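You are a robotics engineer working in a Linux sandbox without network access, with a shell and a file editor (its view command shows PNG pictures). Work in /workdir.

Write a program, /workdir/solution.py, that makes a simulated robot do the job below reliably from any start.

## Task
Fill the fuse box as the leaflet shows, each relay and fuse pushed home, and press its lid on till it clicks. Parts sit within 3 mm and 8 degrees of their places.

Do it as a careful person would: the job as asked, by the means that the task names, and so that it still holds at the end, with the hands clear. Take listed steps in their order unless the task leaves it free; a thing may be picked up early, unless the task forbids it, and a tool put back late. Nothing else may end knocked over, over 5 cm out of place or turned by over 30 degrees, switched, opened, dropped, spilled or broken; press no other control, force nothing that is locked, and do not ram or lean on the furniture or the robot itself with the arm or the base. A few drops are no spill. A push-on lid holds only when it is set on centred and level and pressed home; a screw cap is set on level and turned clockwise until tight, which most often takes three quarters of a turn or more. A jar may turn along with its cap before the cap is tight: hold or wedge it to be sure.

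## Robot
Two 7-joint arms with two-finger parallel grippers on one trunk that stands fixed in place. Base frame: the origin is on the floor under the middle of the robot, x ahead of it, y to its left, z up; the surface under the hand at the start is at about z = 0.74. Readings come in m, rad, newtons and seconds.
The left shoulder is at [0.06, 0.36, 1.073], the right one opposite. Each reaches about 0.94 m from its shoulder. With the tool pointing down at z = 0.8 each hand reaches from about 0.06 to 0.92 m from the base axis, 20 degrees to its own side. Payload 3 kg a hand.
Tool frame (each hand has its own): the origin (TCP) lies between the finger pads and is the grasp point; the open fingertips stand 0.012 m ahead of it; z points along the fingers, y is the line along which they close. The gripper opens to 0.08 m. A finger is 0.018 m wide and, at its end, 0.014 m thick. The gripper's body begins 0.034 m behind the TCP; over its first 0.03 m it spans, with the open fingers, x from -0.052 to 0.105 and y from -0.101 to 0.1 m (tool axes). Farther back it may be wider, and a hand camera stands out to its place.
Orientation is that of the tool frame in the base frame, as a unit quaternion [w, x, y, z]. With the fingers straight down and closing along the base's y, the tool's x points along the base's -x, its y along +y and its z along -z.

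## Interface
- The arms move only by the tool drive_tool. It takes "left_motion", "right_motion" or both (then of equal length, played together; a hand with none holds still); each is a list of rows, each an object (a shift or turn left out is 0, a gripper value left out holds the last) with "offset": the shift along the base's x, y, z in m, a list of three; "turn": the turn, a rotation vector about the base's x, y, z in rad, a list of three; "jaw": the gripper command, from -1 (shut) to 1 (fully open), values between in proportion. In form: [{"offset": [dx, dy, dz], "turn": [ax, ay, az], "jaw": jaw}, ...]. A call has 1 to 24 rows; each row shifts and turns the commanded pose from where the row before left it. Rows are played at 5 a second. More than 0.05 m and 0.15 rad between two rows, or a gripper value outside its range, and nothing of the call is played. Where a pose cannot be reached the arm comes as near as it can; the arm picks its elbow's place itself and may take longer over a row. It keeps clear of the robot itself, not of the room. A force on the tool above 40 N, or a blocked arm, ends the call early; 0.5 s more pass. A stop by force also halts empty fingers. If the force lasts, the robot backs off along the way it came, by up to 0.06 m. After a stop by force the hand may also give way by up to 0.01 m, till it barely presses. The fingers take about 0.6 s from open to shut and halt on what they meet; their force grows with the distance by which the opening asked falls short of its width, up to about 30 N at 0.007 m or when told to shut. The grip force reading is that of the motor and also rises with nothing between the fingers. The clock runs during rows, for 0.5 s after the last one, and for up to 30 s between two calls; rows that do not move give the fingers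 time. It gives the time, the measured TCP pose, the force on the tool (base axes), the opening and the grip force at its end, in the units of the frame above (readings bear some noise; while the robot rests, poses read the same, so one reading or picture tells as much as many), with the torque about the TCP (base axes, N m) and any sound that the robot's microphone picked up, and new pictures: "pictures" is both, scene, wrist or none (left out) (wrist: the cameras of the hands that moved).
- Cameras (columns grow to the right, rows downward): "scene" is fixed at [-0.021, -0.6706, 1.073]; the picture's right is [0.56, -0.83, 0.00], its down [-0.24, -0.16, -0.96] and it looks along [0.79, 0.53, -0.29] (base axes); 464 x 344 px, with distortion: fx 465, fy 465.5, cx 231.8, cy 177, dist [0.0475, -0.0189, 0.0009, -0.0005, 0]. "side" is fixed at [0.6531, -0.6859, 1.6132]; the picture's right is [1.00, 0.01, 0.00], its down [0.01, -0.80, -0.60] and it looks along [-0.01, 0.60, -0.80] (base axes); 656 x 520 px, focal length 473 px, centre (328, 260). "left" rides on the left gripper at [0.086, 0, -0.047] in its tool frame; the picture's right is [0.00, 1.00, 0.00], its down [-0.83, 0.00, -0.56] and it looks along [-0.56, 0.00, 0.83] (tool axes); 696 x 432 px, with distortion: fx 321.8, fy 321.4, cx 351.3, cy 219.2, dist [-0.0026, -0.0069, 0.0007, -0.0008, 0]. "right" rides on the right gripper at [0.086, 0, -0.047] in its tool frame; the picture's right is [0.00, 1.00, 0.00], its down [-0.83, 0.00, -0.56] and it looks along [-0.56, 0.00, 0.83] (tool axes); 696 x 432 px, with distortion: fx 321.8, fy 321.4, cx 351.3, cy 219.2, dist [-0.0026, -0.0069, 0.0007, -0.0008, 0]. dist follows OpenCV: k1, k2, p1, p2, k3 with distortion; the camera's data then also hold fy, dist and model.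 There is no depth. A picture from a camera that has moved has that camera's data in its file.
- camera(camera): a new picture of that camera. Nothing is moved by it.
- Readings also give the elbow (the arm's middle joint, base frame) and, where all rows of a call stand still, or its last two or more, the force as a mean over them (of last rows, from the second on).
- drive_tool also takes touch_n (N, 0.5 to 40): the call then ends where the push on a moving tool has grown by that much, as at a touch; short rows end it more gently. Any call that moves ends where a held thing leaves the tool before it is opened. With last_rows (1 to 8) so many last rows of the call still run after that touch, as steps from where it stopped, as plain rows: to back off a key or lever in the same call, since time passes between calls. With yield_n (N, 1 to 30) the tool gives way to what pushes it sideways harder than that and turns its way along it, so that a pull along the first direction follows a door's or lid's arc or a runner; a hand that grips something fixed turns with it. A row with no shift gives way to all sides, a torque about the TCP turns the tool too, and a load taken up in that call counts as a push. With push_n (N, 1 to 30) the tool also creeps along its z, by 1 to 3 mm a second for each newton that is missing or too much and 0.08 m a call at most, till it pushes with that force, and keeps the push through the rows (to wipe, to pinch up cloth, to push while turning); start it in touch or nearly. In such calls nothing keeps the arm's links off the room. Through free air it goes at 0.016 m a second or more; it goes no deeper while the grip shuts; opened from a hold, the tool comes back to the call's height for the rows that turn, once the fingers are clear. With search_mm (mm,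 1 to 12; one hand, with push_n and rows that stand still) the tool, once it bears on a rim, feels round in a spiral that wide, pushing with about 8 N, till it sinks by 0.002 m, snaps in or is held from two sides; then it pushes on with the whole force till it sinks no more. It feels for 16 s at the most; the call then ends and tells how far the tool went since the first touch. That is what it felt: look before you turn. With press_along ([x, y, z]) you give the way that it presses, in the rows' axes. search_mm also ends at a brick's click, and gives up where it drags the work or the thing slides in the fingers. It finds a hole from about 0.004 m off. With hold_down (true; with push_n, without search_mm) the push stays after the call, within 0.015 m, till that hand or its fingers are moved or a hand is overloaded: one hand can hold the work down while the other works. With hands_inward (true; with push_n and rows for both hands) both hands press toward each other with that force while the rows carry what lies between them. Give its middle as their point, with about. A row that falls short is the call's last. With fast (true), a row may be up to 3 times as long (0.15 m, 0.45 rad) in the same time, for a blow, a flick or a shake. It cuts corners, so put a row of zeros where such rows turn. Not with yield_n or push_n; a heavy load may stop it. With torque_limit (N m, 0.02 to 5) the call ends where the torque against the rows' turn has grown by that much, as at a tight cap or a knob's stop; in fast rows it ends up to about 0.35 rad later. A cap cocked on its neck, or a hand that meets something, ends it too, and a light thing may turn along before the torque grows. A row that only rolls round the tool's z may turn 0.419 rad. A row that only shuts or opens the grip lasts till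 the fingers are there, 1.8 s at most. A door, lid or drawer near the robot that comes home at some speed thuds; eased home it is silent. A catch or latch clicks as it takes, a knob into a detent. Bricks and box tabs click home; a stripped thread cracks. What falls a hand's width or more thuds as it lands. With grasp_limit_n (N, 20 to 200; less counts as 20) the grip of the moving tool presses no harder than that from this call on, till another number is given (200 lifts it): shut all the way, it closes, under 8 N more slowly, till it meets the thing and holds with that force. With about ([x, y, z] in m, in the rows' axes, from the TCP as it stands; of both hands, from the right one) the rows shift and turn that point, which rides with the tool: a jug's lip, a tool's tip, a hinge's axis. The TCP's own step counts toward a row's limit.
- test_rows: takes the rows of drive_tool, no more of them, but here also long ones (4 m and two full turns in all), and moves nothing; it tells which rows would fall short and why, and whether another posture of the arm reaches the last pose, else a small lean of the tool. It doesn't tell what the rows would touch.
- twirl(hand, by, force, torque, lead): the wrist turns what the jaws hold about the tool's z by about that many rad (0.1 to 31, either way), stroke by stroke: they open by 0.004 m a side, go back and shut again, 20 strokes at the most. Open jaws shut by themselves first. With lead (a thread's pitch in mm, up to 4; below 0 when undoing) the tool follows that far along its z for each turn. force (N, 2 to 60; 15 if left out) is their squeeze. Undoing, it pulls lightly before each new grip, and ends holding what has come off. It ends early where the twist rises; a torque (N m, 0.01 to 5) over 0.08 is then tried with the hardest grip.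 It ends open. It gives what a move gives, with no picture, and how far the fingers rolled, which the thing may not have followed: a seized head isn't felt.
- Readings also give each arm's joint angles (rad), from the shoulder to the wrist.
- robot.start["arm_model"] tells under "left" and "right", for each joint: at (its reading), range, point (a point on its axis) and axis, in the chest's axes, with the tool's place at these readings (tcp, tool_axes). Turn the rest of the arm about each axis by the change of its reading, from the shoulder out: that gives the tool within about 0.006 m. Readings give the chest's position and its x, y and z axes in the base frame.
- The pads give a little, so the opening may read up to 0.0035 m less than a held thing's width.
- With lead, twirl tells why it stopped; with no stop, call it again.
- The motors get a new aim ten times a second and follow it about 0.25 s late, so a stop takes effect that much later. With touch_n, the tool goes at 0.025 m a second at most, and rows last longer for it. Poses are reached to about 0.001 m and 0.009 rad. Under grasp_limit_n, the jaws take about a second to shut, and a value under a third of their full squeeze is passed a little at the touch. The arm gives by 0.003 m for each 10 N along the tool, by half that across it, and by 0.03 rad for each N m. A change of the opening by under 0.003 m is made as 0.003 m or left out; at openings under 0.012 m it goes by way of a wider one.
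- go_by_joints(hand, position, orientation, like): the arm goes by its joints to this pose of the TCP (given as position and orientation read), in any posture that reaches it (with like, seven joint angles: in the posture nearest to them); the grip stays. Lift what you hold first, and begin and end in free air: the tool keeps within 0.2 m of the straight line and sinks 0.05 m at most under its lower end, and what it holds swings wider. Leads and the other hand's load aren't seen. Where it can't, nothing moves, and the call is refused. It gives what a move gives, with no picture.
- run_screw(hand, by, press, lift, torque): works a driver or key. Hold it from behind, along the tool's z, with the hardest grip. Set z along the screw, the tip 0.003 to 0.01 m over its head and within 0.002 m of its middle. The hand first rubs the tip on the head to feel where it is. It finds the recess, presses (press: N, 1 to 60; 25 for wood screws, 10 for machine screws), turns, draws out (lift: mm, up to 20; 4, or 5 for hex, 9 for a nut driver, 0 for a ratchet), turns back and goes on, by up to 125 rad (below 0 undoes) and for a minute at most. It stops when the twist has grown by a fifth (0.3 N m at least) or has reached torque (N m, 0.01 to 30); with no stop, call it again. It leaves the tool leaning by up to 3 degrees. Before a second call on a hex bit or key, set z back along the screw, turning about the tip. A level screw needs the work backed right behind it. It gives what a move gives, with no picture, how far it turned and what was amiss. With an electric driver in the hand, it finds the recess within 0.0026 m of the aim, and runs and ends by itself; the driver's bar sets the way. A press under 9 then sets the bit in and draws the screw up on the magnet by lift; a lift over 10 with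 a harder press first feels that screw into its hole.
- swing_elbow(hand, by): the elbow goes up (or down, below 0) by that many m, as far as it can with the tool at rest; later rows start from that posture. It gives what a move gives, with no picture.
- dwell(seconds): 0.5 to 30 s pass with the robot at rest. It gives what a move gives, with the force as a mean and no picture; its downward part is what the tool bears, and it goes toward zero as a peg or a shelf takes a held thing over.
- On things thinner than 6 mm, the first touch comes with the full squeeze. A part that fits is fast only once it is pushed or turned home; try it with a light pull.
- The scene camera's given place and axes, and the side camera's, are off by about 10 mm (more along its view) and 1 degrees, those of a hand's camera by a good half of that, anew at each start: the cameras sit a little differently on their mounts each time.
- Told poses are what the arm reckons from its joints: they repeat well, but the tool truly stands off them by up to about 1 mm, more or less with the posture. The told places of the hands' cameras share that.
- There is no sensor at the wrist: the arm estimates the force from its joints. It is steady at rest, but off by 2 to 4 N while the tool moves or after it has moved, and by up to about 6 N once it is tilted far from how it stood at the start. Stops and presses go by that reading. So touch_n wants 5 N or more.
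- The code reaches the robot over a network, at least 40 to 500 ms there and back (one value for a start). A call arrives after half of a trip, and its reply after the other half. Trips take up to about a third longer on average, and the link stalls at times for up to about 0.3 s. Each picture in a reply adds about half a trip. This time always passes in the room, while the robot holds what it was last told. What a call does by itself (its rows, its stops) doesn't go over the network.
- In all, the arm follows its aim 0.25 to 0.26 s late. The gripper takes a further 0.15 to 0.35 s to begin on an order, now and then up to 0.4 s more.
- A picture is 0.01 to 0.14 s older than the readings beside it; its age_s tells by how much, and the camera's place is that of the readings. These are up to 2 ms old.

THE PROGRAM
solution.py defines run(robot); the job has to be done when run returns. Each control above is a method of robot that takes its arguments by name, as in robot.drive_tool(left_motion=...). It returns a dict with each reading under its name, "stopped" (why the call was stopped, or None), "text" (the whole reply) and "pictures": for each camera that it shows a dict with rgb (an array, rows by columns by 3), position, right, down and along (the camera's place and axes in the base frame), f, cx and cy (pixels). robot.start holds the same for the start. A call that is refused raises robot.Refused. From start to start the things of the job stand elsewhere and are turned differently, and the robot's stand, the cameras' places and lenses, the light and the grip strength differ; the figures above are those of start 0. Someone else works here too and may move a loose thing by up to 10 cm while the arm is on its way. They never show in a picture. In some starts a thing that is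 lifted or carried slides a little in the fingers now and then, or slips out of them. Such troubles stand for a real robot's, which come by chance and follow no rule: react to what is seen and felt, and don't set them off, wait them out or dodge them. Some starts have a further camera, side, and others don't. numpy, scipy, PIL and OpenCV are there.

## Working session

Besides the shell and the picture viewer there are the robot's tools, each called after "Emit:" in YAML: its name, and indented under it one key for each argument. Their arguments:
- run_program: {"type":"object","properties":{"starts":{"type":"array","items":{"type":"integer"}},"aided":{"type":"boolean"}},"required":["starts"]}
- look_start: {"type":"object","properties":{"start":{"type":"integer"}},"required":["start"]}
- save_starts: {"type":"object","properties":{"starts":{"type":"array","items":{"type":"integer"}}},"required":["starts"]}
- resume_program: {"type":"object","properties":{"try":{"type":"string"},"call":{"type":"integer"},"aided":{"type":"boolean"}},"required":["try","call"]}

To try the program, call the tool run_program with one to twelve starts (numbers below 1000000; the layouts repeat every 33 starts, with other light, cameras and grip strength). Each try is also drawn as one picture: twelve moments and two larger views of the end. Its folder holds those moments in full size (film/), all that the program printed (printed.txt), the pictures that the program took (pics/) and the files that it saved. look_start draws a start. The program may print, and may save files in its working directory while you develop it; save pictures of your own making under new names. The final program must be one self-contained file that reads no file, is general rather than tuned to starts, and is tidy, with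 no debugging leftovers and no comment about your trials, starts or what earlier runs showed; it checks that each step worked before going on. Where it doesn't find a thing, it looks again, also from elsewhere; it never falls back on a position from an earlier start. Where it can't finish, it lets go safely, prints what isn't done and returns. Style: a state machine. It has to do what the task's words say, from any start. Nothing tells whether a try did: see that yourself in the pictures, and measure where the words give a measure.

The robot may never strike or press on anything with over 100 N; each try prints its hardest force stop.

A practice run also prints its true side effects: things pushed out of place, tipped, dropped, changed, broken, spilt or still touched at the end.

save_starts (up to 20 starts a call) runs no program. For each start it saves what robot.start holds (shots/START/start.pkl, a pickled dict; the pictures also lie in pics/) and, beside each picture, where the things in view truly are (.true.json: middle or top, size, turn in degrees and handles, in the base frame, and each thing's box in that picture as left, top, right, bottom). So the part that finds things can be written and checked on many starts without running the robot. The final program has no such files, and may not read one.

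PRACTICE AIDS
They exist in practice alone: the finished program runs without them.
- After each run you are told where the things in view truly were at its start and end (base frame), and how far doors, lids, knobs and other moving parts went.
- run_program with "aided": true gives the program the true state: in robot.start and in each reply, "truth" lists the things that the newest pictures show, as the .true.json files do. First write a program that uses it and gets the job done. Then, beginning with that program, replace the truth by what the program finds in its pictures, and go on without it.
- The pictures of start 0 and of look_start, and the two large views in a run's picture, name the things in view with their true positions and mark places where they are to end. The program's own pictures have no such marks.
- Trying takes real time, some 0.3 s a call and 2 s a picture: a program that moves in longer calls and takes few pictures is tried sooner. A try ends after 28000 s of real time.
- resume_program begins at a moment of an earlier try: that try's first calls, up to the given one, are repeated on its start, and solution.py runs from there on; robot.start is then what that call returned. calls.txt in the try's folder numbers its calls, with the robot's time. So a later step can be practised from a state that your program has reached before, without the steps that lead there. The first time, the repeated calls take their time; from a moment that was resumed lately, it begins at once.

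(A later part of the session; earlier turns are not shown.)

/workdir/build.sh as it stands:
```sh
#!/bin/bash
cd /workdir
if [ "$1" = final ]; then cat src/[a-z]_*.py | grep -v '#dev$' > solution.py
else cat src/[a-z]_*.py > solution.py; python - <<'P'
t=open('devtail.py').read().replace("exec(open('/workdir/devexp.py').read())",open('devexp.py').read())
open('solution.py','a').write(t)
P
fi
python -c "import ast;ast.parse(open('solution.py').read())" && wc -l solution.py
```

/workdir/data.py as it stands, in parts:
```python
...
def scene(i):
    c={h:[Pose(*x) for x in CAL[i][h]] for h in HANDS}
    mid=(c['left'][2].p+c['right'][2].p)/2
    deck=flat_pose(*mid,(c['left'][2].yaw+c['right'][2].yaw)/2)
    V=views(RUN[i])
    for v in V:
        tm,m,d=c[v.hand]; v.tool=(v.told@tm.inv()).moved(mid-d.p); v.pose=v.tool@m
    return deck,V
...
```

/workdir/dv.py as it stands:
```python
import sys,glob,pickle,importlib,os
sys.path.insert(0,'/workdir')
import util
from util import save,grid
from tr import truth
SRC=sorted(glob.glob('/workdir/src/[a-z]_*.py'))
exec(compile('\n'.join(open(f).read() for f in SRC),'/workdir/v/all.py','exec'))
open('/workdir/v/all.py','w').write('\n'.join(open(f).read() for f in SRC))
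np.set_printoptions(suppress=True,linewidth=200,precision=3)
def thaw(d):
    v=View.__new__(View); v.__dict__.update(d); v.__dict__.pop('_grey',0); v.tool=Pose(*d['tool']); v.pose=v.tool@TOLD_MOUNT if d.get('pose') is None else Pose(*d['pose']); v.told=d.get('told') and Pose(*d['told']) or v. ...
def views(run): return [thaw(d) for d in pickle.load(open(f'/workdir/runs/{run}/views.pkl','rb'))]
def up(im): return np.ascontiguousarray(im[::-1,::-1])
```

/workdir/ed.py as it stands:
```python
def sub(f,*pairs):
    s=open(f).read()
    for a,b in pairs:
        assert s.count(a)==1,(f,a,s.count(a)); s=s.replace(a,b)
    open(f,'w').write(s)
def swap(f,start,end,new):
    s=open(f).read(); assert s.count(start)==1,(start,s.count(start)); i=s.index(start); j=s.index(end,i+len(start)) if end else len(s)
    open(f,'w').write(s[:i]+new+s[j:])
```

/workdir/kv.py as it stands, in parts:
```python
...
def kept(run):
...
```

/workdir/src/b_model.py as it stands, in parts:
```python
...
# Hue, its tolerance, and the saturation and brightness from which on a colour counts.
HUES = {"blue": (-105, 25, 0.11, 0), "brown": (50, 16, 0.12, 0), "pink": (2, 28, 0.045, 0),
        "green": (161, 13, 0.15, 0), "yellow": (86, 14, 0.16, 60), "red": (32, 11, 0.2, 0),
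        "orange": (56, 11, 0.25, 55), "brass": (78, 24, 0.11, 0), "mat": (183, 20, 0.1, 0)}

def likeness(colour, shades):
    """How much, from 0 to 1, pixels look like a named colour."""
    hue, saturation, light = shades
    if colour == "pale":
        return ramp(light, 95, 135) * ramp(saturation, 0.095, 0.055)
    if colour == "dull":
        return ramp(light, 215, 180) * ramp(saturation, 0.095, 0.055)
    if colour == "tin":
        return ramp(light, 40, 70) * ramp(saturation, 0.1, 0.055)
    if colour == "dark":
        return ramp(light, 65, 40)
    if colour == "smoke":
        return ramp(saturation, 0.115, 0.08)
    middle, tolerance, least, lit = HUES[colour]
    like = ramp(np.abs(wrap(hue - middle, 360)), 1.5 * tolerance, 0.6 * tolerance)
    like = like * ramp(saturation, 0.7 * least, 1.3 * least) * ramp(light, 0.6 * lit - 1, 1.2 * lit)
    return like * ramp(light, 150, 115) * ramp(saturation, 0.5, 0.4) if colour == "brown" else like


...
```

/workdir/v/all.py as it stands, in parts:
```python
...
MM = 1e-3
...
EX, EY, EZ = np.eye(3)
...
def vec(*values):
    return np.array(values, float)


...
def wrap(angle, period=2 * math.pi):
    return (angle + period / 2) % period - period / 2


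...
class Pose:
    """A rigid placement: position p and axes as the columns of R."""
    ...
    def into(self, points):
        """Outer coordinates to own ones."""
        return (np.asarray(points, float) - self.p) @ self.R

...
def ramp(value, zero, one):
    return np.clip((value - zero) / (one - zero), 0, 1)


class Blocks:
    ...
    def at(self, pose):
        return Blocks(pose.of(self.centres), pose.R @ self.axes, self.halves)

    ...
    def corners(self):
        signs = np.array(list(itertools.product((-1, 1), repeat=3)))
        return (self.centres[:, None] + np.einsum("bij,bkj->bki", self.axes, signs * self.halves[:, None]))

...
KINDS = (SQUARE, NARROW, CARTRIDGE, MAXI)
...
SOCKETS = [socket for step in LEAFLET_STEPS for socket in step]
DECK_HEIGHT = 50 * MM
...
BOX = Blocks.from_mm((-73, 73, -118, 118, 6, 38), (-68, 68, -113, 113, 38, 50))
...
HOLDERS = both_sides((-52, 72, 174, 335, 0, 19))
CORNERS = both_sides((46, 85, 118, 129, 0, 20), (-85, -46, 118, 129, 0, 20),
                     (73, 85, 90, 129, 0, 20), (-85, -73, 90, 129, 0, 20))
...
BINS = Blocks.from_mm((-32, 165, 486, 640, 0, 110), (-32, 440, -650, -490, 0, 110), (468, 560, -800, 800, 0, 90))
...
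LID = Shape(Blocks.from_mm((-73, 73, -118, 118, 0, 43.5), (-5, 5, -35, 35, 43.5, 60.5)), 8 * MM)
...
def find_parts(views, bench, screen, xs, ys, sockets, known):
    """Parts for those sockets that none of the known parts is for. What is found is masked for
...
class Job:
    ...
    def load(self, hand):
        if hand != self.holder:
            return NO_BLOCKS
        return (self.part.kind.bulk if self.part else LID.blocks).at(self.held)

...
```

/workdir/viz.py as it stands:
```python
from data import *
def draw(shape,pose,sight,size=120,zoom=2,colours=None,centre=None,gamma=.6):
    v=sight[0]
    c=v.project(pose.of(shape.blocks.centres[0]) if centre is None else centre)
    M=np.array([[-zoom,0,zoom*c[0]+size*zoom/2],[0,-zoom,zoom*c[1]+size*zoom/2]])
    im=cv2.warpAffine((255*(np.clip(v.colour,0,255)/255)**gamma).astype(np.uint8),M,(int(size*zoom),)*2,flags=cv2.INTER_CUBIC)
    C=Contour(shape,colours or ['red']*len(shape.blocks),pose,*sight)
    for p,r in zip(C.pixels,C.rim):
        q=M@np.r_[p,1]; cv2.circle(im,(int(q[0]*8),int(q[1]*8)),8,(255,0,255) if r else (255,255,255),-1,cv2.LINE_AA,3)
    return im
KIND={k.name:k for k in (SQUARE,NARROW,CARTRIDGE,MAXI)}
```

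```bash
cd /workdir && sed -n 301,600p src/h_job.py
```

```text
            self.part.awkward = False
        else:
            return self.lose_part(middle)
        return State.CHOOSE

    def lose_part(self, place):
        if self.part in self.scene.loose:
            self.scene.loose.remove(self.part)
        self.lost_at, self.holder = vec(*place[:2], self.scene.floor + 0.01), None
        return State.SEARCH

    def approach(self):
        """Stands the hand over the part and makes sure of it with a close look."""
        scene, part = self.scene, self.part
        for _ in range(2):
            planned = self.grasp
            self.send(planned.hand, planned.pose.moved(EZ * HOVER), planned.opening)
            seen = find_again(part, self.arms.look(planned.hand), scene.bench, scene.screen() + scene.parts_but(part))
            keep('near', self, (seen or part).pose)  #dev
            if seen is None and not part.just_found:
                say('UNSEEN', NCALL[0])  #dev
                return self.lose_part(part.middle)
            if seen is None:
                break
            log('seen %.2f' % seen.score, (seen.middle - part.middle) / MM, rotvec_of(seen.pose.R @ part.pose.R.T) / DEG, seen.middle)  #dev
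            part.pose, part.views = seen.pose, seen.views
            self.grasp = self.plan([part])[1]
            if self.grasp is None:
                return State.CHOOSE
            if self.grasp.hand == planned.hand and np.linalg.norm(self.grasp.pose.p - planned.pose.p) < 15 * MM:
                break
        part.just_found = False
        return State.DRAG if self.grasp.end else State.PICK

    def drag(self):
        """Presses a fingertip on the part, or on the lid, and draws it over the mat."""
        arms, grasp, hand = self.arms, self.grasp, self.grasp.hand
        touching = -4 * MM < self.descend(grasp, 7 * MM) < 5 * MM
        start = arms.pose(hand)
        if touching:
            goal = arms.aim(hand).moved(1.1 * (grasp.end.p - grasp.pose.p))
            path = [arms.aim(hand)] * 5 + [Pose(goal.p, grasp.end.R)]
            arms.follow({hand: path}, step=3 * MM, push_n=6, press_along=[0, 0, -1])
        spot = start.of(EZ * TIP)
        shift = (arms.pose(hand).of(EZ * TIP) - spot) * (0.9, 0.9, 0)
        motion = flat_pose(*spot + shift, 0.9 * Pose(R=arms.pose(hand).R @ start.R.T).yaw) @ Pose(-spot)
        say('DRAG', self.part and self.part.kind.name[:3], touching, ((grasp.end.p - grasp.pose.p) / MM).round()[:2], (shift / MM).round()[:2], round(grasp.cost))  #dev
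        arms.rise(hand, HOVER)
        if not self.part:
            self.scene.lid = motion @ self.scene.lid
            return State.FIND_LID
        self.part.pose, self.part.views = motion @ self.part.pose, []
        self.tries["pick", self.part] = 0
        return self.lose_part(self.part.middle)

    def pick(self):
        arms, grasp, part, hand = self.arms, self.grasp, self.part, self.grasp.hand
        log('grasp', hand, grasp.direct, '%.1f' % grasp.cost, grasp.width, grasp.opening, np.array(lean_and_yaw(hand, grasp.pose)[0]) / DEG)  #dev
        if self.descend(grasp) > 3.5 * MM:
            say('BLOCKED', NCALL[0])  #dev
            arms.rise(hand, HOVER)
            self.tries["pick", part] += 1
            part.views = []
            return State.CHOOSE
        self.held = between_pads(part.kind, arms.pose(hand).inv() @ part.pose)
        self.holder = hand
        self.held = as_felt(part.kind, self.held, arms.set_opening(hand, 0))
        if part.middle[2] > self.scene.deck.p[2] and not arms.pull_free(hand):
            self.let_go(grasp.opening)
            return State.PRESS_PART
        arms.go(hand, arms.aim(hand).moved(EZ * 10 * MM), arms.aim(hand).moved(EZ * HOVER), step=0.02)
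        if arms.opening(hand) < EMPTY:
            say('EMPTY', NCALL[0])  #dev
            return self.lose_part(part.middle)
        ready = grasp.direct and abs(width_between_pads(part.kind, self.held) - arms.opening(hand)) < 3 * MM
        return State.HAND_OVER if ready and part.suits(self.socket) else State.PUT_DOWN

    def put_down(self):
        """Lays the held part on the free mat in front of the box."""
        arms, hand, part, scene = self.arms, self.holder, self.part, self.scene
        opening = min(arms.opening(hand) + 10 * MM, FULL_OPENING)
        pose = plan_put_down(hand, arms.aim(hand), part, self.held, opening, self.givers(part), scene)
        self.send(hand, pose.moved(EZ * HOVER))
        arms.go(hand, pose.moved(EZ * 15 * MM))
        arms.feel(hand, EZ * (pose.p[2] - arms.pose(hand).p[2]), 6)
        log('put', pose.p, (arms.pose(hand).p - pose.p) / MM, arms.reading['stopped'])  #dev
        part.pose = laid_on(scene.floor, part.kind, arms.pose(hand) @ self.held)
        self.let_go(opening)
        return self.lose_part(part.middle)

    def check_hold(self, *spreads):
        """Measures how the part sits between the fingers, and tells whether it showed. One picture says
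        little about the distance, so the first, narrow spread wins unless a wider one fits far better."""
        view = self.arms.look(self.holder)
        keep('held', self, self.held)  #dev
        fits = [fit_held(self.part, self.held, view, spread) for spread in spreads]
        held, score = fits[-1] if fits[-1][1] > fits[0][1] + 0.12 else fits[0]
        log('held %.2f' % score, (held.p - self.held.p) / MM, rotvec_of(held.R @ self.held.R.T) / DEG, self.arms.opening(self.holder))  #dev
        if held is not fits[0][0]: say('SLID', NCALL[0])  #dev
        if score > 0.4:
            self.held = between_pads(self.part.kind, held)
        return score > 0.28

    def hand_over(self):
        """The other hand takes the part by its head, which turns it upright."""
        arms, giver, part, deck = self.arms, self.holder, self.part, self.scene.deck
        taker, kind = OTHER[giver], part.kind
        self.send(giver, Pose(deck.p * (1, 0, 1) + vec(-0.19, 0, 0.06), pointing_down(-SIDE[giver] * 90 * DEG)))
        plan = self.check_hold((2, 0.3, 0.7, 0, 1, 0), (3, 0.5, 4, 0, 10, 0)) and plan_handover(giver, kind, self.held, deck)
        if not plan:
            say('NOHAND', NCALL[0])  #dev
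            return State.PUT_DOWN
        offer, take, taken = plan
        opening, stand_off = kind.size[0] + 8 * MM, Pose((-0.05, 0, -0.06))
        arms.go(giver, offer)
        self.travel(taker, take @ stand_off, opening)
        view = arms.look(taker)
        expected = arms.pose(giver) @ offer.inv() @ take @ taken
        offered = fit_offered(part, expected, view, arms.pose(giver), arms.opening(giver))
        log('offered', expected.into(offered.p) / MM, rotvec_of(expected.R.T @ offered.R) / DEG)  #dev
        keep('offer', self, view.tool.inv() @ offered)  #dev
        take = offered @ taken.inv()
        arms.settle(taker, take @ Pose(-EZ * 18 * MM))
        touched = arms.feel(taker, take.p - arms.pose(taker).p, 8)
        taken = between_pads(kind, arms.pose(taker).inv() @ offered)
        log('take', take.into(arms.pose(taker).p) / MM, touched)  #dev
        if touched or abs(arms.set_opening(taker, 0) + PAD_GIVE - kind.size[0]) > 1.4 * MM:
            say('NOTAKE', NCALL[0], touched, arms.opening(taker))  #dev
            arms.set_opening(taker, opening)
            arms.go(taker, take @ Pose(-EZ * 0.06))
            return State.PUT_DOWN
        arms.set_opening(giver, arms.opening(giver) + 12 * MM)
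        self.holder, self.held = taker, taken
        arms.go(taker, take @ Pose(-EZ * 0.045))
        arms.go(giver, offer.moved(vec(0, 0.12 * SIDE[giver], 0.05)))
        return State.INSERT

    def insert(self):
        arms, hand, part, deck = self.arms, self.holder, self.part, self.scene.deck
        kind, axes, seat = part.kind, inserting_axes(hand, deck), deck @ self.socket.place
        self.send(hand, Pose(vec(deck.p[0] - 0.17, 0.03 * SIDE[hand], deck.p[2] + 0.06), axes))
        if not self.check_hold((0.4, 0.3, 2.5, 0, 0.5, 0)) or self.held.R[2, 2] > -math.cos(12 * DEG):
            say('BADHOLD', NCALL[0])  #dev
            return State.PUT_DOWN
        home = max((pose @ self.held.inv() for pose in kind.equals(seat)), key=lambda pose: np.trace(pose.R.T @ axes))
        contacts, start = kind.contact_mm * MM, home.moved(EZ * (kind.contact_mm + 4) * MM)
        start = start.moved(dev_offset(self))  #dev
        self.travel(hand, home.moved(EZ * 0.055))
        arms.settle(hand, start, self.held.of(-EZ * contacts))
        t0, p0 = arms.reading['clock'], arms.pose(hand).p - home.p  #dev
        snapped = arms.feel_in(hand) or arms.push_down(hand, 18 * MM)
        proud = arms.pose(hand).p[2] - home.p[2]
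        log('IN', self.socket, hand, snapped, p0 / MM, (arms.pose(hand).p - home.p) / MM, arms.force(hand), '%.1f' % (arms.reading['clock'] - t0))  #dev
        if not snapped and proud > contacts - 3 * MM and arms.pull_free(hand):
            say('MISS', NCALL[0], self.socket.colour, kind.name[:3], round(proud / MM, 1))  #dev
            arms.go(hand, home.moved(EZ * 0.055))
            return State.INSERT if self.again(("insert", part), 1) else State.PUT_DOWN
        part.pose = seat
        self.let_go(kind.size[0] + 4 * MM)
        return self.seat_part() if snapped else State.PRESS_PART

    def seat_part(self):
        self.scene.loose.remove(self.part)
        self.scene.seated[self.socket] = self.part
        return State.CHOOSE

    def press_part(self):
        """The part went into its socket but did not snap, so the fingertips press on its head."""
        hand = min(HANDS, key=lambda h: np.linalg.norm(self.arms.pose(h).p - self.part.middle))
        clicked, height = self.press(hand, self.part.pose.of(EZ * self.part.kind.size[2]))
        return self.seat_part() if clicked or abs(height) < 1.5 * MM else self.lose_part(self.part.middle)

    # The lid

    def find_lid(self):
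        """Looks closely at the lid where it was, or else everywhere, and plans how to get it."""
        scene = self.scene
        if not self.again("lid", 14):
            return State.LEAVE
        last = self.lid_left_at or scene.lid
        if last:
            self.look_round(vec(*last.p[:2], scene.floor + LID_TOP), 0.3)
        else:
            self.look_everywhere()
        scene.lid = find_lid(self.views, scene.bench, scene.screen(lid=False), self.lid_left_at)
        for view in self.views: keep('lid', self, scene.lid, view)  #dev
        log('lid', scene.lid and (scene.lid.p, scene.lid.yaw / DEG))  #dev
        self.lid_left_at = None
        if self.open_sockets():
            return State.CHOOSE
        if not scene.lid:
            return State.FIND_LID
        if scene.lid_on_seat() and self.again("press lid", 1):
            return State.PRESS_LID
        self.grasp = plan_lid_fetch(scene)
        if not self.grasp:
            return State.FIND_LID
        return State.TAKE_LID if self.grasp.width else State.DRAG

    def take_lid(self):
        arms, scene, grasp, hand = self.arms, self.scene, self.grasp, self.grasp.hand
        on_box = scene.lid.p[2] > scene.floor + LID_SEAT / 2
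        self.send(hand, grasp.pose.moved(EZ * HOVER), grasp.opening)
        moved = not (on_box or lid_still_at(scene.lid, arms.look(hand)))
        keep('lid', self, scene.lid)  #dev
        self.lid_left_at = scene.lid if on_box else None
        if moved and self.again("lid moved", 3) or self.descend(grasp) > 4 * MM:
            say('LIDMOVED', NCALL[0])  #dev
            arms.go(hand, grasp.pose.moved(EZ * HOVER))
            return State.FIND_LID
        held = arms.pose(hand).inv() @ scene.lid
        self.holder, self.held = hand, held.moved(-EY * held.of(EZ * HANDLE_TOP)[1])
        if abs(arms.set_opening(hand, 0) - grasp.width) > 4 * MM:
            self.let_go(grasp.opening)
            return State.FIND_LID
        if on_box and not arms.pull_free(hand, LID_WEIGHT):
            self.let_go(grasp.opening)
            self.lid_on = scene.lid_on_seat()
            return State.LEAVE if self.lid_on else State.PRESS_LID
        grasp.end = grasp.end @ grasp.pose.inv() @ scene.lid @ self.held.inv()
        scene.lid, self.tries["press lid"] = None, 0
        arms.go(hand, arms.aim(hand).moved(EZ * 10 * MM), grasp.pose.moved(EZ * 0.09), step=0.02)
        return State.SET_LID

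    def set_lid(self):
        """Lowers the lid level over the parts, and pushes it down by its handle."""
        arms, hand, home = self.arms, self.holder, self.grasp.end
        self.send(hand, home.moved(EZ * HOVER))
        arms.look(hand)  #dev
        keep('lid', self, arms.pose(hand) @ self.held)  #dev
        arms.feel(hand, -EZ * (HOVER - 24 * MM), 8)
        if arms.pose(hand).p[2] < home.p[2] + 28 * MM:
            arms.settle(hand, home.moved(EZ * 20 * MM), self.held.p)
            arms.feel(hand, -EZ * 20 * MM, 8)
            self.lid_on = arms.pose(hand).p[2] < home.p[2] + 7 * MM and arms.push_down(hand, 25 * MM)
        say('LID', self.lid_on, ((arms.pose(hand).p - home.p) / MM).round(1))  #dev
        self.scene.lid = self.lid_left_at = arms.pose(hand) @ self.held
        self.let_go(self.grasp.opening)
        return State.LEAVE if self.lid_on else State.FIND_LID

    def press_lid(self):
        """The lid sits on the box but has not clicked, so the fingertips press on its handle."""
        spot = self.scene.lid.of(EZ * HANDLE_TOP)
        self.lid_on = self.press(min(HANDS, key=lambda h: np.linalg.norm(spot - SHOULDER[h])), spot)[0]
        self.lid_left_at = self.scene.lid
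        return State.LEAVE if self.lid_on else State.FIND_LID

    # When a move was cut short, and at the end

    def recover(self):
        """Notes what has slipped out of the fingers, gets both hands into free air and takes the work up again."""
        arms, hand = self.arms, self.holder
        if not self.again("recover", 30):
            return State.LEAVE
        arms.ordered = {h: arms.told(h) for h in HANDS}
        if hand and arms.opening(hand) < EMPTY:
            fallen = arms.pose(hand) @ self.held
            if self.part:
                self.lose_part(fallen.p)
            else:
                self.holder, self.lid_left_at = None, fallen
            arms.set_opening(hand, 15 * MM)
        elif hand and not arms.pull_free(hand, 0 if self.part else LID_WEIGHT):
            self.let_go(arms.opening(hand) + 5 * MM)
            return self.lose_part(arms.pose(hand).p) if self.part else State.FIND_LID
        for hand in HANDS:
            self.get_clear(hand)
        if not self.surveyed:
            return State.FIND_BOX
        if self.holder:
            return State.PUT_DOWN if self.part else State.SET_LID
        if self.lost_at is not None:
            return State.SEARCH
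        return State.LEAVE if self.lid_on else State.CHOOSE

    def get_clear(self, hand):
        """Raises a hand a little; or much, to unwind it, if the shoulder has come to its stop."""
        pose, stuck = self.arms.pose(hand), abs(self.arms.joints(hand)[0]) > 2.8
        room = PARKED[hand].p[2] - pose.p[2]
        if room > 5 * MM:
            self.arms.follow({hand: [pulled_in(hand, pose.moved(EZ * (room if stuck else 0.03)))]})
        if stuck:
            self.arms.unwind(hand, PARKED[hand])

    def leave(self):
        """Sets down what a hand may still hold, and takes both hands away."""
        if self.holder:
            self.arms.feel(self.holder, -EZ * 0.25, 6)
            self.let_go(self.arms.opening(self.holder) + 10 * MM)
        for hand in HANDS if self.scene else ():
            self.park(hand)
        return State.DONE


def run(robot):
    Job(robot).run()
```

```bash
cd /workdir && cat t4.py && echo ------- && cat t24.py && echo ------- && cat kv.py && echo ------ && cat data.py && echo ----- && cat lg3.py && ls runs | tail -30
```

```text
from viz import *
import time
def setup(i):
    deck,V=scene(i); V=[v for v in V if v.tag!='start']
    bench=deck@Pose(-EZ*DECK_HEIGHT)
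    return deck,V,bench,(BOX+HOLDERS+CORNERS).at(bench)
def one(i):
    deck,V,bench,screen=setup(i); t0=time.time()
    a,b,c,d=pickle.load(open('big.pkl','rb'))[i]; screen+=LEAFLET.at(Pose(a,b))+LID.blocks.at(Pose(c,d)).grown(6*MM)+BINS.at(bench)
    P=find_parts(V,bench,screen,(-.34,.44),(-.6,.6),SOCKETS,[]); msg=[]; E=[]
    for t in truth(i):
        k=KIND[t['name']]; c=np.array(t['centre'])
        ctr=lambda p:p.pose.of(EZ*(p.kind.size[2]-p.kind.contact_mm*MM)/2)
        p=min(P,key=lambda p:np.linalg.norm(ctr(p)-c)); e=np.linalg.norm(ctr(p)-c)/MM
        tilt=math.acos(p.pose.R[2,2])/DEG; yaw=wrap(math.atan2(p.pose.R[1,2],p.pose.R[0,2])/DEG-t['yaw'],90 if k is not CARTRIDGE else 180)
        E.append(e)
        if e>3.5 or p.kind is not k or abs(tilt-t['tilt'])>7 or (abs(yaw)>7 and k is not CARTRIDGE and t['tilt']==90): msg.append('%s e%.0f %s/%s t%.0f/%d y%.0f s%.2f'%(k.name[:3],e,p.kind.name[:3],p.colour,tilt,t['tilt'],yaw,p.score))
    rest=[]
    if msg or len(P)<18 or min(p.score for p in P)<.66: print(i,len(P),'min %.2f next %.2f med %.1f %.0fs'%(min(p.score for p in P),max(rest+[0]),np.median(E),time.time()-t0),'; '.join(msg),flush=True)
    return [(p.kind.name,p.colour,p.pose.p,p.pose.R,p.score) for p in P]
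if __name__=='__main__':
  from multiprocessing import Pool
  cv2.setNumThreads(1)
  I=[int(a) for a in sys.argv[1:]] or range(33)
  R=dict(zip(I,Pool(2).map(one,I,1)))
  if len(R)==33: pickle.dump(R,open('parts.pkl','wb'))
-------
from kv import *
import glob
from multiprocessing import Pool
def one(run):
    out=[]
    try: K=kept(run)
    except Exception as e: return out
    for d in K:
        if d['tag'] in('near','search') and d['pose'] is not None and d['kind']:
            v=d['view']; k=d['kind']; P=d['pose']; s=with_hand(v,NO_BLOCKS)
            m=P.of(k.middle); px=v.project(m)
            if not v.inside(px,25) or np.isfinite(s[1].first_hit(v.pose.p,m[None]))[0] or d['tag']=='search' and sum(e['call']==d['call'] and e['tag']=='search' for e in K)>3: continue
            h=housing_shade(k,P,[s]); out.append((run,d['call'],d['tag'],k.name,d['colour'],*map(float,h),agreement(k.shape,k.colours(d['colour']),P,[s])[0]))
    return out
runs=[p.split('/')[1] for p in sorted(glob.glob('runs/01[5-9]_start*/kept.pkl'))]
R=sum(Pool(2).map(one,runs,1),[]); pickle.dump(R,open('shades.pkl','wb'))
for key in sorted({(r[3],r[4]) for r in R}):
    A=np.array([r[5:] for r in R if (r[3],r[4])==key]); c=key[1]
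    if c in HUES: A[:,0]=HUES[c][0]+wrap(A[:,0]-HUES[c][0],360)
    q=(0.5,3,50,97,99.5); L=likeness(c if c in HUES else 'dull',A[:,:3].T)
    print(key[0][:3],c,len(A),HUES.get(c),'h',np.percentile(A[:,0],q).round(),'s',np.percentile(A[:,1],q).round(2),'l',np.percentile(A[:,2],q).round(),'like',np.percentile(L,(1,5,20)).round(2),'ag',np.percentile(A[:,3],(1,5,50)).round(2))
-------
from viz import *
def kept(run):
    out=[]
    with open(f'runs/{run}/kept.pkl','rb') as f:
        while True:
            try: d=pickle.load(f)
            except EOFError: break
            v=View.__new__(View); v.__dict__.update(d['view'])
            for k in('tool','pose','told'): setattr(v,k,Pose(*getattr(v,k)))
            d['view']=v; d['pose']=d['pose'] and Pose(*d['pose']); d['deck']=Pose(*d['deck']); d['kind']=KIND.get(d['kind']); out.append(d)
    return out
def show_held(d,size=200,zoom=1.3,pose=None):
    v=d['view']; k=d['kind']; P=v.tool@(pose or d['pose'])
    im=draw(k.shape,P,(v,fingers(v.opening+1.5*MM).at(v.tool)),size,zoom,k.colours(d['colour']),centre=P.p+P.R[:,2]*.005)
    cv2.putText(im,'%d %s'%(d['call'],d['tag']),(3,12),0,.4,(255,255,0)); return im
if __name__=='__main__':
    K=[d for d in kept(sys.argv[1]) if d['tag'] in sys.argv[2].split(',')]
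    K=K[slice(*[int(a) if a else None for a in sys.argv[3].split(':')])]
    save('a',grid([show_held(d) for d in K],int(sys.argv[4]) if len(sys.argv)>4 else 5))
------
from cal_all import *
CAL=pickle.load(open('/workdir/cal.pkl','rb'))
def scene(i):
    c={h:[Pose(*x) for x in CAL[i][h]] for h in HANDS}
    mid=(c['left'][2].p+c['right'][2].p)/2
    deck=flat_pose(*mid,(c['left'][2].yaw+c['right'][2].yaw)/2)
    V=views(RUN[i])
    for v in V:
        tm,m,d=c[v.hand]; v.tool=(v.told@tm.inv()).moved(mid-d.p); v.pose=v.tool@m
    return deck,V
TOP=np.array([[0,-1,0],[-1,0,0],[0,0,-1.]])
def rectv(v,F,ur,vr,res,g=.01,gamma=.7):
    a,b=np.meshgrid(np.arange(*ur,res),np.arange(*vr,res))
    px=v.project(F.of(np.stack([a,b,0*a],-1)))
    im=sample(v.rgb,px)*v.inside(px)[...,None]; im=(255*(im/255.)**gamma).astype(np.uint8)
    if g:
      for k in np.arange(np.ceil(ur[0]/g),ur[1]/g):
        c=min(int(round((k*g-ur[0])/res)),im.shape[1]-1); im[::6,c]=(255,0,0); cv2.putText(im,str(int(round(k*g*1e3))),(c+1,12),0,.35,(255,255,0))
      for k in np.arange(np.ceil(vr[0]/g),vr[1]/g):
        c=min(int(round((k*g-vr[0])/res)),im.shape[0]-1); im[c,::6]=(255,0,0); cv2.putText(im,str(int(round(k*g*1e3))),(1,c-1),0,.35,(255,255,0))
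    return im
def tri(pairs):
    A=np.zeros((3,3));b=np.zeros(3)
    for v,p in pairs:
        r=unit(v.rays(vec(*p))); M=np.eye(3)-np.outer(r,r); A+=M; b+=M@v.pose.p
    return np.linalg.solve(A,b)
def unup(p): return (695-p[0],431-p[1])
-----
import glob,re,sys,numpy as np
rows=[]
for f in sorted(glob.glob('runs/0%s_start*/log.txt'%sys.argv[1])):
    L=open(f).read().split('\n'); deck=None
    for i,l in enumerate(L):
        if l.startswith('deck'): deck=np.array(re.findall(r'-?\d+\.\d+',l)[:3],float)*1e3
        if l.startswith('INT') and re.search('slip|held thing|empty',l):
            ev=[k for k in range(max(i-6,0),i) if 'held thing left' in L[k] and '#' in L[k]] or [k for k in range(i-6,i) if '#' in L[k]][-1:]
            p=np.array(re.findall(r'\[(.*?)\]',L[ev[0]])[0].split(),float)
            nx=next((m for m in L[i:i+90] if m.startswith('FOUND') and '[(' in m),None)
            if nx and 'LID' not in l:
                q=np.array(re.findall(r'\[(-?\d+), (-?\d+), (-?\d+)\]',nx)[0],float)
                rows.append((q[0]-deck[0]+350,f[5:16],l.split()[1],re.findall(r"'(\w+)'\, (?:np|\d)",nx)[0],p.round(),(q-p)[:2].round(),np.linalg.norm((q-p)[:2]).round(),p[2]-740,q[2]))
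for r in sorted(rows,key=lambda r:r[0])[:14]: print(*r)
A=np.array([(r[6],r[7]) for r in rows]); print(len(rows))
for lo,hi in((0,60),(60,100),(100,140),(140,300)):
    m=(A[:,1]>=lo)&(A[:,1]<hi); print(lo,hi,m.sum(),np.sort(A[m,0]).astype(int))
from collections import Counter; print(Counter(r[2] for r in rows),'on things',[(r[1],r[8]) for r in rows if r[8]>764])
015_start2
015_start28
015_start4
015_start5
015_start6
015_start9
016_start0
016_start10
016_start13
016_start14
016_start15
016_start16
016_start17
016_start18
016_start4
016_start6
016_start7
016_start8
017_start0
017_start10
017_start19
017_start20
017_start21
017_start22
017_start23
017_start24
017_start25
017_start26
017_start27
017_start29
```

```bash
cd /workdir && export OMP_NUM_THREADS=1 OPENBLAS_NUM_THREADS=1 && cat viz.py | head -40 && head -20 cal_all.py && cp -r src src_bak17 && time python t24.py
```

```text
from data import *
def draw(shape,pose,sight,size=120,zoom=2,colours=None,centre=None,gamma=.6):
    v=sight[0]
    c=v.project(pose.of(shape.blocks.centres[0]) if centre is None else centre)
    M=np.array([[-zoom,0,zoom*c[0]+size*zoom/2],[0,-zoom,zoom*c[1]+size*zoom/2]])
    im=cv2.warpAffine((255*(np.clip(v.colour,0,255)/255)**gamma).astype(np.uint8),M,(int(size*zoom),)*2,flags=cv2.INTER_CUBIC)
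    C=Contour(shape,colours or ['red']*len(shape.blocks),pose,*sight)
    for p,r in zip(C.pixels,C.rim):
        q=M@np.r_[p,1]; cv2.circle(im,(int(q[0]*8),int(q[1]*8)),8,(255,0,255) if r else (255,255,255),-1,cv2.LINE_AA,3)
    return im
KIND={k.name:k for k in (SQUARE,NARROW,CARTRIDGE,MAXI)}
from dv import *
import time
RUN={int(d.split('start')[1]):os.path.basename(d) for d in glob.glob('/workdir/runs/0*') if os.path.basename(d)[:3] in('007','008','009','010')}
def one(i):
    V=views(RUN[i]); res={}; msg=''
    R=[rough_box(v,(.63,0,.79),(.15,.25)) for v in V if v.tag=='first']
    sc,_,d0=max(R,key=lambda m:m[0]); msg+=' %.2f %.2f |'%(R[0][0],R[1][0])
    SS={}
    for h in HANDS:
        S=[];deck=None;sc_=[]
        for v in V:
            if v.hand==h and v.tag=='box':
                sc,c,d=rough_box(v,d0.p,(.04,.04)); c=camera_over_deck(v,c); sc_.append(sc)
                if c is not None: S.append((v,c)); deck=d
        tm,m,deck=solve_mount(S,deck); res[h]=(tm,m,deck); SS[h]=[(c.p,c.R) for v,c in S]
        r=np.array([np.r_[((v.told@tm.inv()@m@c.inv()).p-deck.p)/MM,rotvec_of((v.told@tm.inv()@m@c.inv()).R@deck.R.T)/DEG] for v,c in S])
        msg+=' %.2f %d %.2f %.2f lead %.1f sl %.0f |'%(min(sc_),len(S),np.abs(r[:,:3]).max(),np.abs(r[:,3:]).max(),(TOLD_MOUNT.inv()@tm).p[2]/MM,(TOLD_MOUNT.inv()@m).p[2]/MM)
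    a,b=res['left'][2],res['right'][2]
    print(i,msg,((a.p+b.p)/2/MM).round(1),((a.p-b.p)/MM).round(1),flush=True)
    return {h:[(x.p,x.R) for x in res[h]] for h in HANDS}
car green 240 (161, 13, 0.15, 0) h [158. 160. 165. 168. 168.] s [0.14 0.19 0.29 0.39 0.41] l [ 69.  88. 116. 148. 171.] like [0.52 0.95 1.  ] ag [0.65 0.69 0.8 ]
car pink 267 (2, 28, 0.045, 0) h [-25. -16.  -0.   7.   9.] s [0.04 0.06 0.13 0.21 0.23] l [163. 175. 209. 239. 264.] like [0.5 1.  1. ] ag [0.68 0.8  0.93]
car yellow 151 (86, 14, 0.16, 60) h [79. 80. 83. 89. 91.] s [0.2  0.23 0.32 0.4  0.41] l [135. 149. 186. 208. 219.] like [0.98 1.   1.  ] ag [0.64 0.74 0.91]
max blue 126 (-105, 25, 0.11, 0) h [-134. -107. -103. -100.  -99.] s [0.13 0.19 0.41 0.58 0.6 ] l [100. 103. 128. 174. 196.] like [0.69 1.   1.  ] ag [0.56 0.7  0.93]
max green 263 (161, 13, 0.15, 0) h [150. 158. 165. 169. 171.] s [0.1  0.12 0.27 0.4  0.42] l [ 62.  85. 118. 179. 195.] like [0.   0.27 0.95] ag [0.59 0.67 0.85]
max orange 100 (56, 11, 0.25, 55) h [51. 53. 56. 63. 63.] s [0.18 0.21 0.36 0.51 0.54] l [124. 127. 153. 190. 198.] like [0.06 0.45 0.82] ag [0.69 0.73 0.9 ]
max red 103 (32, 11, 0.2, 0) h [29. 29. 31. 33. 34.] s [0.18 0.3  0.47 0.69 0.74] l [ 81.  90. 118. 147. 179.] like [0.43 1.   1.  ] ag [0.74 0.81 0.97]
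max yellow 128 (86, 14, 0.16, 60) h [ 78.  79.  83.  93. 102.] s [0.2  0.21 0.32 0.41 0.43] l [148. 153. 187. 214. 233.] like [0.61 0.98 1.  ] ag [0.61 0.7  0.94]
nar blue 219 (-105, 25, 0.11, 0) h [-109. -108. -104. -102. -100.] s [0.33 0.34 0.42 0.53 0.54] l [ 84.  91. 118. 141. 149.] like [1. 1. 1.] ag [0.65 0.69 0.84]
nar brown 144 (50, 16, 0.12, 0) h [ 46.  47.  49.  53. 181.] s [0.12 0.2  0.25 0.34 0.36] l [ 52.  56.  85.  99. 105.] like [0.43 1.   1.  ] ag [0.3  0.67 0.82]
squ black 229 None h [-175. -145.  -81.   76.  153.] s [0.   0.   0.02 0.04 0.12] l [ 14.  21.  45.  68. 113.] like [0. 1. 1.] ag [0.1  0.61 0.73]
squ grey 252 None h [-135. -119.  -99.  -65.  -52.] s [0.01 0.01 0.02 0.03 0.04] l [118. 125. 166. 182. 194.] like [0.61 1.   1.  ] ag [0.63 0.67 0.79]
real	0m8.902s
user	0m11.311s
sys	0m4.691s
```

```bash
cd /workdir && export OMP_NUM_THREADS=1 OPENBLAS_NUM_THREADS=1 && cat > t25.py <<'E'
# re-run the finder on the kept search views of a run
from kv import *
import glob
from multiprocessing import Pool
def groups(run):
    K=[d for d in kept(run) if d['tag']=='search']; G={}
    for d in K: G.setdefault(d['call'],[]).append(d)
    return G
if __name__=='__main__':
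    run=sys.argv[1]; kind={k.name[:3]:k for k in KINDS}[sys.argv[2]]; colour=sys.argv[3]; x,y=float(sys.argv[4]),float(sys.argv[5])
    for call,g in groups(run).items():
        if call<int(sys.argv[6]): continue
        bench=g[0]['deck']@Pose(-EZ*DECK_HEIGHT); b=bench.into(vec(x,y,0))
        S=[s for s in SOCKETS if s.kind is kind and s.colour==colour][:1]
        P=find_parts([d['view'] for d in g],bench,(BOX+HOLDERS+CORNERS+BINS).at(bench),(b[0]-.1,b[0]+.1),(b[1]-.1,b[1]+.1),S,[])
        print(call,len(g),[(p.colour,round(float(p.score),2),(p.middle/MM).round()) for p in P])
E
grep -n "put \|FOUND" runs/017_start25/log.txt | tail -8; grep -n "FOUND\|UNSEEN" runs/016_start17/log.txt | tail; (time python t4.py) 2>&1 | tail -20
```

```text
1070:put [0.440 -0.300 0.754] [0.419 0.023 4.0] stopped in row 5 (right hand): the force on the tool changed by as much as was asked; the commanded pose now lies on the row's line, as far along as the tool got
1077:FOUND 830 False [('blue', 'max', 0.95, [441, -297, 745], [1.0, 0.0, 0.0])]
1137:put [0.440 -0.180 0.754] [0.559 -0.211 -0.105] None
1144:FOUND 880 False [('green', 'max', 0.85, [436, -173, 745], [1.0, 0.0, 0.0])]
1205:put [0.440 -0.150 0.755] [0.713 0.095 0.300] None
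1212:FOUND 930 False []
1235:FOUND 966 True []
1258:FOUND 1002 True []
578:FOUND False [('pink', 'car', np.float64(0.9), [794, -140, 746], [1.0, 0.0, 0.0])]
605:FOUND False [('pink', 'car', np.float64(0.83), [490, -150, 746], [1.0, 0.0, 0.0])]
762:FOUND False [('pink', 'car', np.float64(0.85), [491, -121, 746], [1.0, 0.0, 0.0])]
832:FOUND False [('green', 'car', np.float64(0.74), [489, -89, 746], [1.0, 0.0, 0.0])]
905:FOUND False [('red', 'max', np.float64(0.85), [491, -32, 744], [1.0, 0.0, 0.0])]
1011:FOUND False [('green', 'max', np.float64(0.77), [487, -239, 744], [1.0, 0.0, 0.0])]
1079:FOUND False [('blue', 'max', np.float64(0.87), [491, -300, 744], [1.0, 0.0, 0.0])]
1143:FOUND False [('green', 'max', np.float64(0.8), [497, -298, 744], [1.0, 0.0, 0.0])]
1213:FOUND False []
1236:FOUND True [('orange', 'max', np.float64(0.78), [491, -241, 744], [1.0, 0.0, 0.0])]
7 18 min 0.75 next 0.00 med 1.3 18s nar e4 nar/blue t94/90 y-0 s0.91
8 18 min 0.76 next 0.00 med 1.2 19s car e4 car/green t92/90 y-1 s0.80
16 18 min 0.70 next 0.00 med 0.9 19s max e1 max/red t90/90 y30 s0.94
17 18 min 0.71 next 0.00 med 0.8 19s car e6 car/green t97/64 y1 s0.73
15 18 min 0.60 next 0.00 med 1.4 126s 
26 18 min 0.65 next 0.00 med 1.5 117s 
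28 18 min 0.61 next 0.00 med 1.2 120s 
31 18 min 0.69 next 0.00 med 0.9 18s squ e3 squ/grey t83/90 y-5 s0.69
32 18 min 0.72 next 0.00 med 1.3 17s car e2 car/yellow t103/90 y88 s0.93

real	7m38.796s
user	14m54.184s
sys	0m1.158s
```

```bash
cd /workdir && export OMP_NUM_THREADS=1 OPENBLAS_NUM_THREADS=1 && python t25.py 017_start25 max orange 0.44 -0.15 930; python t25.py 016_start17 max orange 0.491 -0.241 930 | tail -3; python - <<'E'
from ed import *
sub('src/b_model.py',
('"pink": (2, 28, 0.045, 0)','"pink": (0, 28, 0.07, 0)'),
('"orange": (56, 11, 0.25, 55)','"orange": (58, 13, 0.19, 55)'),
('''    middle, tolerance, least, lit = HUES[colour]
    like = ramp(np.abs(wrap(hue - middle, 360)), 1.5 * tolerance, 0.6 * tolerance)
    like = like * ramp(saturation, 0.7 * least, 1.3 * least) * ramp(light, 0.6 * lit - 1, 1.2 * lit)
''','''    middle, tolerance, least, lit = HUES[colour]
    glare = 1 if colour in ("mat", "brass") else np.maximum(light / 125, 1)
    like = ramp(np.abs(wrap(hue - middle, 360)), 1.5 * tolerance, 0.6 * tolerance)
    like = like * ramp(saturation * glare, 0.7 * least, 1.3 * least) * ramp(light, 0.6 * lit - 1, 1.2 * lit)
'''))
E
./build.sh; cat dv.py | head -20; python t25.py 017_start25 max orange 0.44 -0.15 930; python t25.py 016_start17 max orange 0.491 -0.241 930 | tail -3; python t24.py
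```

```text
930 3 []
966 16 []
1002 16 []
937 3 []
973 16 [('orange', 0.78, array([ 491., -241.,  744.]))]
2169 solution.py
import sys,glob,pickle,importlib,os
sys.path.insert(0,'/workdir')
import util
from util import save,grid
from tr import truth
SRC=sorted(glob.glob('/workdir/src/[a-z]_*.py'))
exec(compile('\n'.join(open(f).read() for f in SRC),'/workdir/v/all.py','exec'))
open('/workdir/v/all.py','w').write('\n'.join(open(f).read() for f in SRC))
np.set_printoptions(suppress=True,linewidth=200,precision=3)
def thaw(d):
    v=View.__new__(View); v.__dict__.update(d); v.__dict__.pop('_grey',0); v.tool=Pose(*d['tool']); v.pose=v.tool@TOLD_MOUNT if d.get('pose') is None else Pose(*d['pose']); v.told=d.get('told') and Pose(*d['told']) or v.tool@TOLD_MOUNT; return v
def views(run): return [thaw(d) for d in pickle.load(open(f'/workdir/runs/{run}/views.pkl','rb'))]
def up(im): return np.ascontiguousarray(im[::-1,::-1])
930 3 [('orange', 0.9, array([ 440., -149.,  745.]))]
966 16 [('orange', 0.94, array([ 440., -149.,  745.]))]
1002 16 [('orange', 0.92, array([ 440., -149.,  745.]))]
937 3 [('orange', 0.87, array([ 491., -241.,  744.]))]
973 16 [('orange', 0.85, array([ 491., -241.,  744.]))]
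car green 240 (161, 13, 0.15, 0) h [158. 160. 165. 168. 168.] s [0.14 0.19 0.29 0.39 0.41] l [ 69.  88. 116. 148. 171.] like [0.83 1.   1.  ] ag [0.65 0.69 0.8 ]
car pink 267 (0, 28, 0.07, 0) h [-25. -16.  -0.   7.   9.] s [0.04 0.06 0.13 0.21 0.23] l [163. 175. 209. 239. 264.] like [0.54 1.   1.  ] ag [0.66 0.79 0.93]
car yellow 151 (86, 14, 0.16, 60) h [79. 80. 83. 89. 91.] s [0.2  0.23 0.32 0.4  0.41] l [135. 149. 186. 208. 219.] like [1. 1. 1.] ag [0.64 0.74 0.91]
max blue 126 (-105, 25, 0.11, 0) h [-134. -107. -103. -100.  -99.] s [0.13 0.19 0.41 0.58 0.6 ] l [100. 103. 128. 174. 196.] like [1. 1. 1.] ag [0.56 0.7  0.93]
max green 263 (161, 13, 0.15, 0) h [150. 158. 165. 169. 171.] s [0.1  0.12 0.27 0.4  0.42] l [ 62.  85. 118. 179. 195.] like [0.28 0.72 1.  ] ag [0.6  0.69 0.86]
max orange 100 (58, 13, 0.19, 55) h [51. 53. 56. 63. 63.] s [0.18 0.21 0.36 0.51 0.54] l [124. 127. 153. 190. 198.] like [1. 1. 1.] ag [0.73 0.77 0.94]
max red 103 (32, 11, 0.2, 0) h [29. 29. 31. 33. 34.] s [0.18 0.3  0.47 0.69 0.74] l [ 81.  90. 118. 147. 179.] like [0.88 1.   1.  ] ag [0.75 0.81 0.97]
max yellow 128 (86, 14, 0.16, 60) h [ 78.  79.  83.  93. 102.] s [0.2  0.21 0.32 0.41 0.43] l [148. 153. 187. 214. 233.] like [0.64 1.   1.  ] ag [0.61 0.7  0.94]
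nar blue 219 (-105, 25, 0.11, 0) h [-109. -108. -104. -102. -100.] s [0.33 0.34 0.42 0.53 0.54] l [ 84.  91. 118. 141. 149.] like [1. 1. 1.] ag [0.65 0.69 0.84]
nar brown 144 (50, 16, 0.12, 0) h [ 46.  47.  49.  53. 181.] s [0.12 0.2  0.25 0.34 0.36] l [ 52.  56.  85.  99. 105.] like [0.43 1.   1.  ] ag [0.3  0.67 0.82]
squ black 229 None h [-175. -145.  -81.   76.  153.] s [0.   0.   0.02 0.04 0.12] l [ 14.  21.  45.  68. 113.] like [0. 1. 1.] ag [0.1  0.61 0.73]
squ grey 252 None h [-135. -119.  -99.  -65.  -52.] s [0.01 0.01 0.02 0.03 0.04] l [118. 125. 166. 182. 194.] like [0.61 1.   1.  ] ag [0.63 0.67 0.79]
```

```bash
cd /workdir && export OMP_NUM_THREADS=1 OPENBLAS_NUM_THREADS=1 && python lg3.py '1[5-7]' && python - <<'E'
from viz import *
B=pickle.load(open('big.pkl','rb'))
out=[]
for i in range(33):
    deck,V=scene(i); a,b,c,d=B[i]; L=Pose(c,d)
    C=LID.blocks[:1].at(L).corners()[0]-deck.p
    out.append((i,int(deck.p[0]*1e3),int(deck.p[1]*1e3),int((L.p-deck.p)[0]*1e3),int(L.p[1]*1e3),int(C[:,0].min()*1e3)))
print(out)
E
```

```text
26.0 016_start4/ HAND_OVER squ [456. 115. 839.] [-146.   56.] 156.0 99.20000000000005 753.0
63.0 015_start28 HAND_OVER car [440. -53. 836.] [-92. -34.] 98.0 96.5 746.0
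70.0 015_start0/ HAND_OVER squ [440. 218. 827.] [-85.  -2.] 85.0 87.20000000000005 754.0
74.0 017_start29 HAND_OVER car [ 410. -106.  836.] [-102.  -88.] 134.0 96.5 750.0
113.0 016_start4/ INSERT car [466. -28. 852.] [-68.  33.] 76.0 112.29999999999995 746.0
118.0 015_start28 HAND_OVER car [440. -64. 837.] [-37. -91.] 99.0 96.89999999999998 746.0
122.0 016_start4/ PUT_DOWN car [ 439. -240.  820.] [-32. -86.] 91.0 80.39999999999998 746.0
147.0 017_start29 HAND_OVER squ [395.   5. 850.] [-13. 104.] 105.0 109.70000000000005 753.0
149.0 016_start18 INSERT max [523.  14. 892.] [-39. -94.] 102.0 152.20000000000005 745.0
152.0 017_start23 PUT_DOWN nar [390.  89. 821.] [-3. 13.] 13.0 81.10000000000002 748.0
153.0 017_start21 HAND_OVER nar [493.   1. 849.] [-5. 30.] 31.0 109.0 748.0
157.0 016_start8/ PUT_DOWN nar [441. 301. 812.] [ 1. -2.] 2.0 71.70000000000005 748.0
159.0 017_start20 INSERT squ [429. -18. 877.] [-35.  38.] 52.0 137.10000000000002 753.0
162.0 016_start13 INSERT car [415.  30. 850.] [-18.  -0.] 18.0 110.29999999999995 747.0
62
0 60 0 []
60 100 34 [  2   3   3   4   4   8  11  12  13  14  21  23  25  35  37  40  44  46
  47  53  56  60  67  70  70  84  84  85  91  98  99 134 156 208]
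100 140 20 [  3  18  24  29  31  32  35  44  52  61  76  76  87 101 105 107 116 136
 194 269]
140 300 8 [ 41  54  56 102 115 172 358 547]
Counter({'HAND_OVER': 20, 'PICK': 16, 'INSERT': 16, 'PUT_DOWN': 10}) on things [('015_start4/', np.float64(798.0))]
[(0, 635, -50, 297, -347, 162), (1, 635, 100, 295, -181, 163), (2, 634, -50, 223, -325, 133), (3, 584, -50, 273, -371, 148), (4, 634, -49, 229, -260, 104), (5, 584, -49, 222, -299, 87), (6, 585, 0, 301, -248, 177), (7, 585, 49, 247, -246, 119), (8, 635, 99, 262, -202, 128), (9, 635, -50, 309, -379, 172), (10, 685, -50, 272, -312, 135), (11, 585, -100, 269, -432, 160), (12, 584, -99, 239, -421, 102), (13, 584, -50, 257, -396, 127), (14, 585, 0, 264, -332, 174), (15, 585, 50, 253, -155, 129), (16, 634, 0, 264, -336, 132), (17, 684, 49, 180, -286, 104), (18, 685, -100, 248, -362, 162), (19, 584, -50, 272, -418, 150), (20, 584, 100, 256, -216, 128), (21, 685, -100, 272, -389, 167), (22, 685, 49, 269, -283, 151), (23, 585, 50, 263, -285, 126), (24, 634, -100, 279, -437, 145), (25, 635, -49, 207, -365, 97), (26, 634, 100, 231, -235, 137), (27, 585, -99, 296, -427, 157), (28, 635, 0, 249, -331, 123), (29, 585, 50, 203, -261, 82), (30, 584, -100, 278, -413, 145), (31, 584, -50, 241, -352, 127), (32, 584, 49, 225, -337, 106)]
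```

```bash
cd /workdir && grep -n "^INT" runs/017_start21/log.txt; n=$(grep -n "^INT.*short" runs/017_start21/log.txt | head -1 | cut -d: -f1); sed -n "$((n-8)),$((n+6))p" runs/017_start21/log.txt | cut -c1-260
```

```text
112:INT PUT_DOWN 104 slip
138:INT PICK 123 slip
512:INT INSERT 404 the hand is empty
560:INT HAND_OVER 458 slip
1066:INT INSERT 836 slip
1354:INT DRAG 1057 short
== FIND_LID 1837.5 orange maxi fuse (socket at -44, -90 mm)
      #1050 r 13 t1841 [745.9 -383.3 1007.0] F [1.000 -1.9 -0.200] w79.9 q [-0.1, 0.7, 0.1, 1.2, -0.1, 1.5, 0.0]  
      #1052 r 10 t1844 [792.0 -402.4 1007.3] F [0.500 -0.800 -0.400] w79.9 q [-0.2, 0.7, 0.3, 1.2, -0.3, 1.3, -1.1]  
      #1054 r 16 t1848 [800.1 -360.5 1003.1] F [0.500 -1.400 0.700] w79.9 q [-0.0, 0.7, 0.0, 1.1, 0.0, 1.3, 0.8]  
lid (array([0.958, -0.390, 0.740]), 17.813605027097374)
== DRAG 1847.8 orange maxi fuse (socket at -44, -90 mm)
      #1056 r 24 t1851 [829.4 -360.3 951.5] F [0.900 -0.400 -0.500] w0.0 q [-0.0, 1.2, 0.1, 0.5, -0.1, 1.6, -0.4]  
      #1057 r 6 t1853 [849.2 -359.6 919.5] F [-0.700 -1.300 0.700] w0.0 q [0.0, 1.1, 0.1, 0.8, -0.2, 1.3, -1.1]  
INT DRAG 1057 short
== RECOVER 1852.8 orange maxi fuse (socket at -44, -90 mm)
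      #1058 r 2 t1854 [809.5 -359.7 948.1] F [1.000 0.0 -2.1] w0.0 q [-0.0, 0.8, 0.1, 1.2, -0.2, 1.2, -1.0]  
== CHOOSE 1853.8 orange maxi fuse (socket at -44, -90 mm)
== FIND_LID 1853.8 orange maxi fuse (socket at -44, -90 mm)
      #1059 r 10 t1856 [745.5 -383.3 1008.5] F [0.700 -1.200 -0.400] w79.9 q [0.0, 0.7, -0.1, 1.2, 0.0, 1.5, -0.0]  
      #1061 r 10 t1859 [791.4 -402.7 1007.6] F [1.400 -0.500 -0.900] w79.9 q [-0.1, 0.7, 0.1, 1.2, -0.2, 1.3, -1.2]  
```

```bash
cd /workdir && grep -h "^INT" runs/01[67]_start*/log.txt | awk '{print $2,$4,$5,$6}' | sort | uniq -c | sort -rn; grep -h "^unwind" runs/01[67]_start*/log.txt | grep -v None | cut -c1-250
```

```text
     10 PICK the held thing
      7 INSERT the held thing
      7 HAND_OVER slip  
      6 INSERT slip  
      6 HAND_OVER the held thing
      4 PUT_DOWN the held thing
      4 PUT_DOWN slip  
      3 PICK slip  
      2 PUT_DOWN the hand is
      1 TAKE_LID slip  
      1 INSERT the hand is
      1 HAND_OVER the hand is
      1 DRAG short  
      1 DRAG   
unwind right [-0.675, -0.222, 0.094, 2.578, -0.202, 0.92, -0.927] [10.5 -2.5 -8.2] stopped (left hand): the held thing left the tool; the commanded pose is now the measured one
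```

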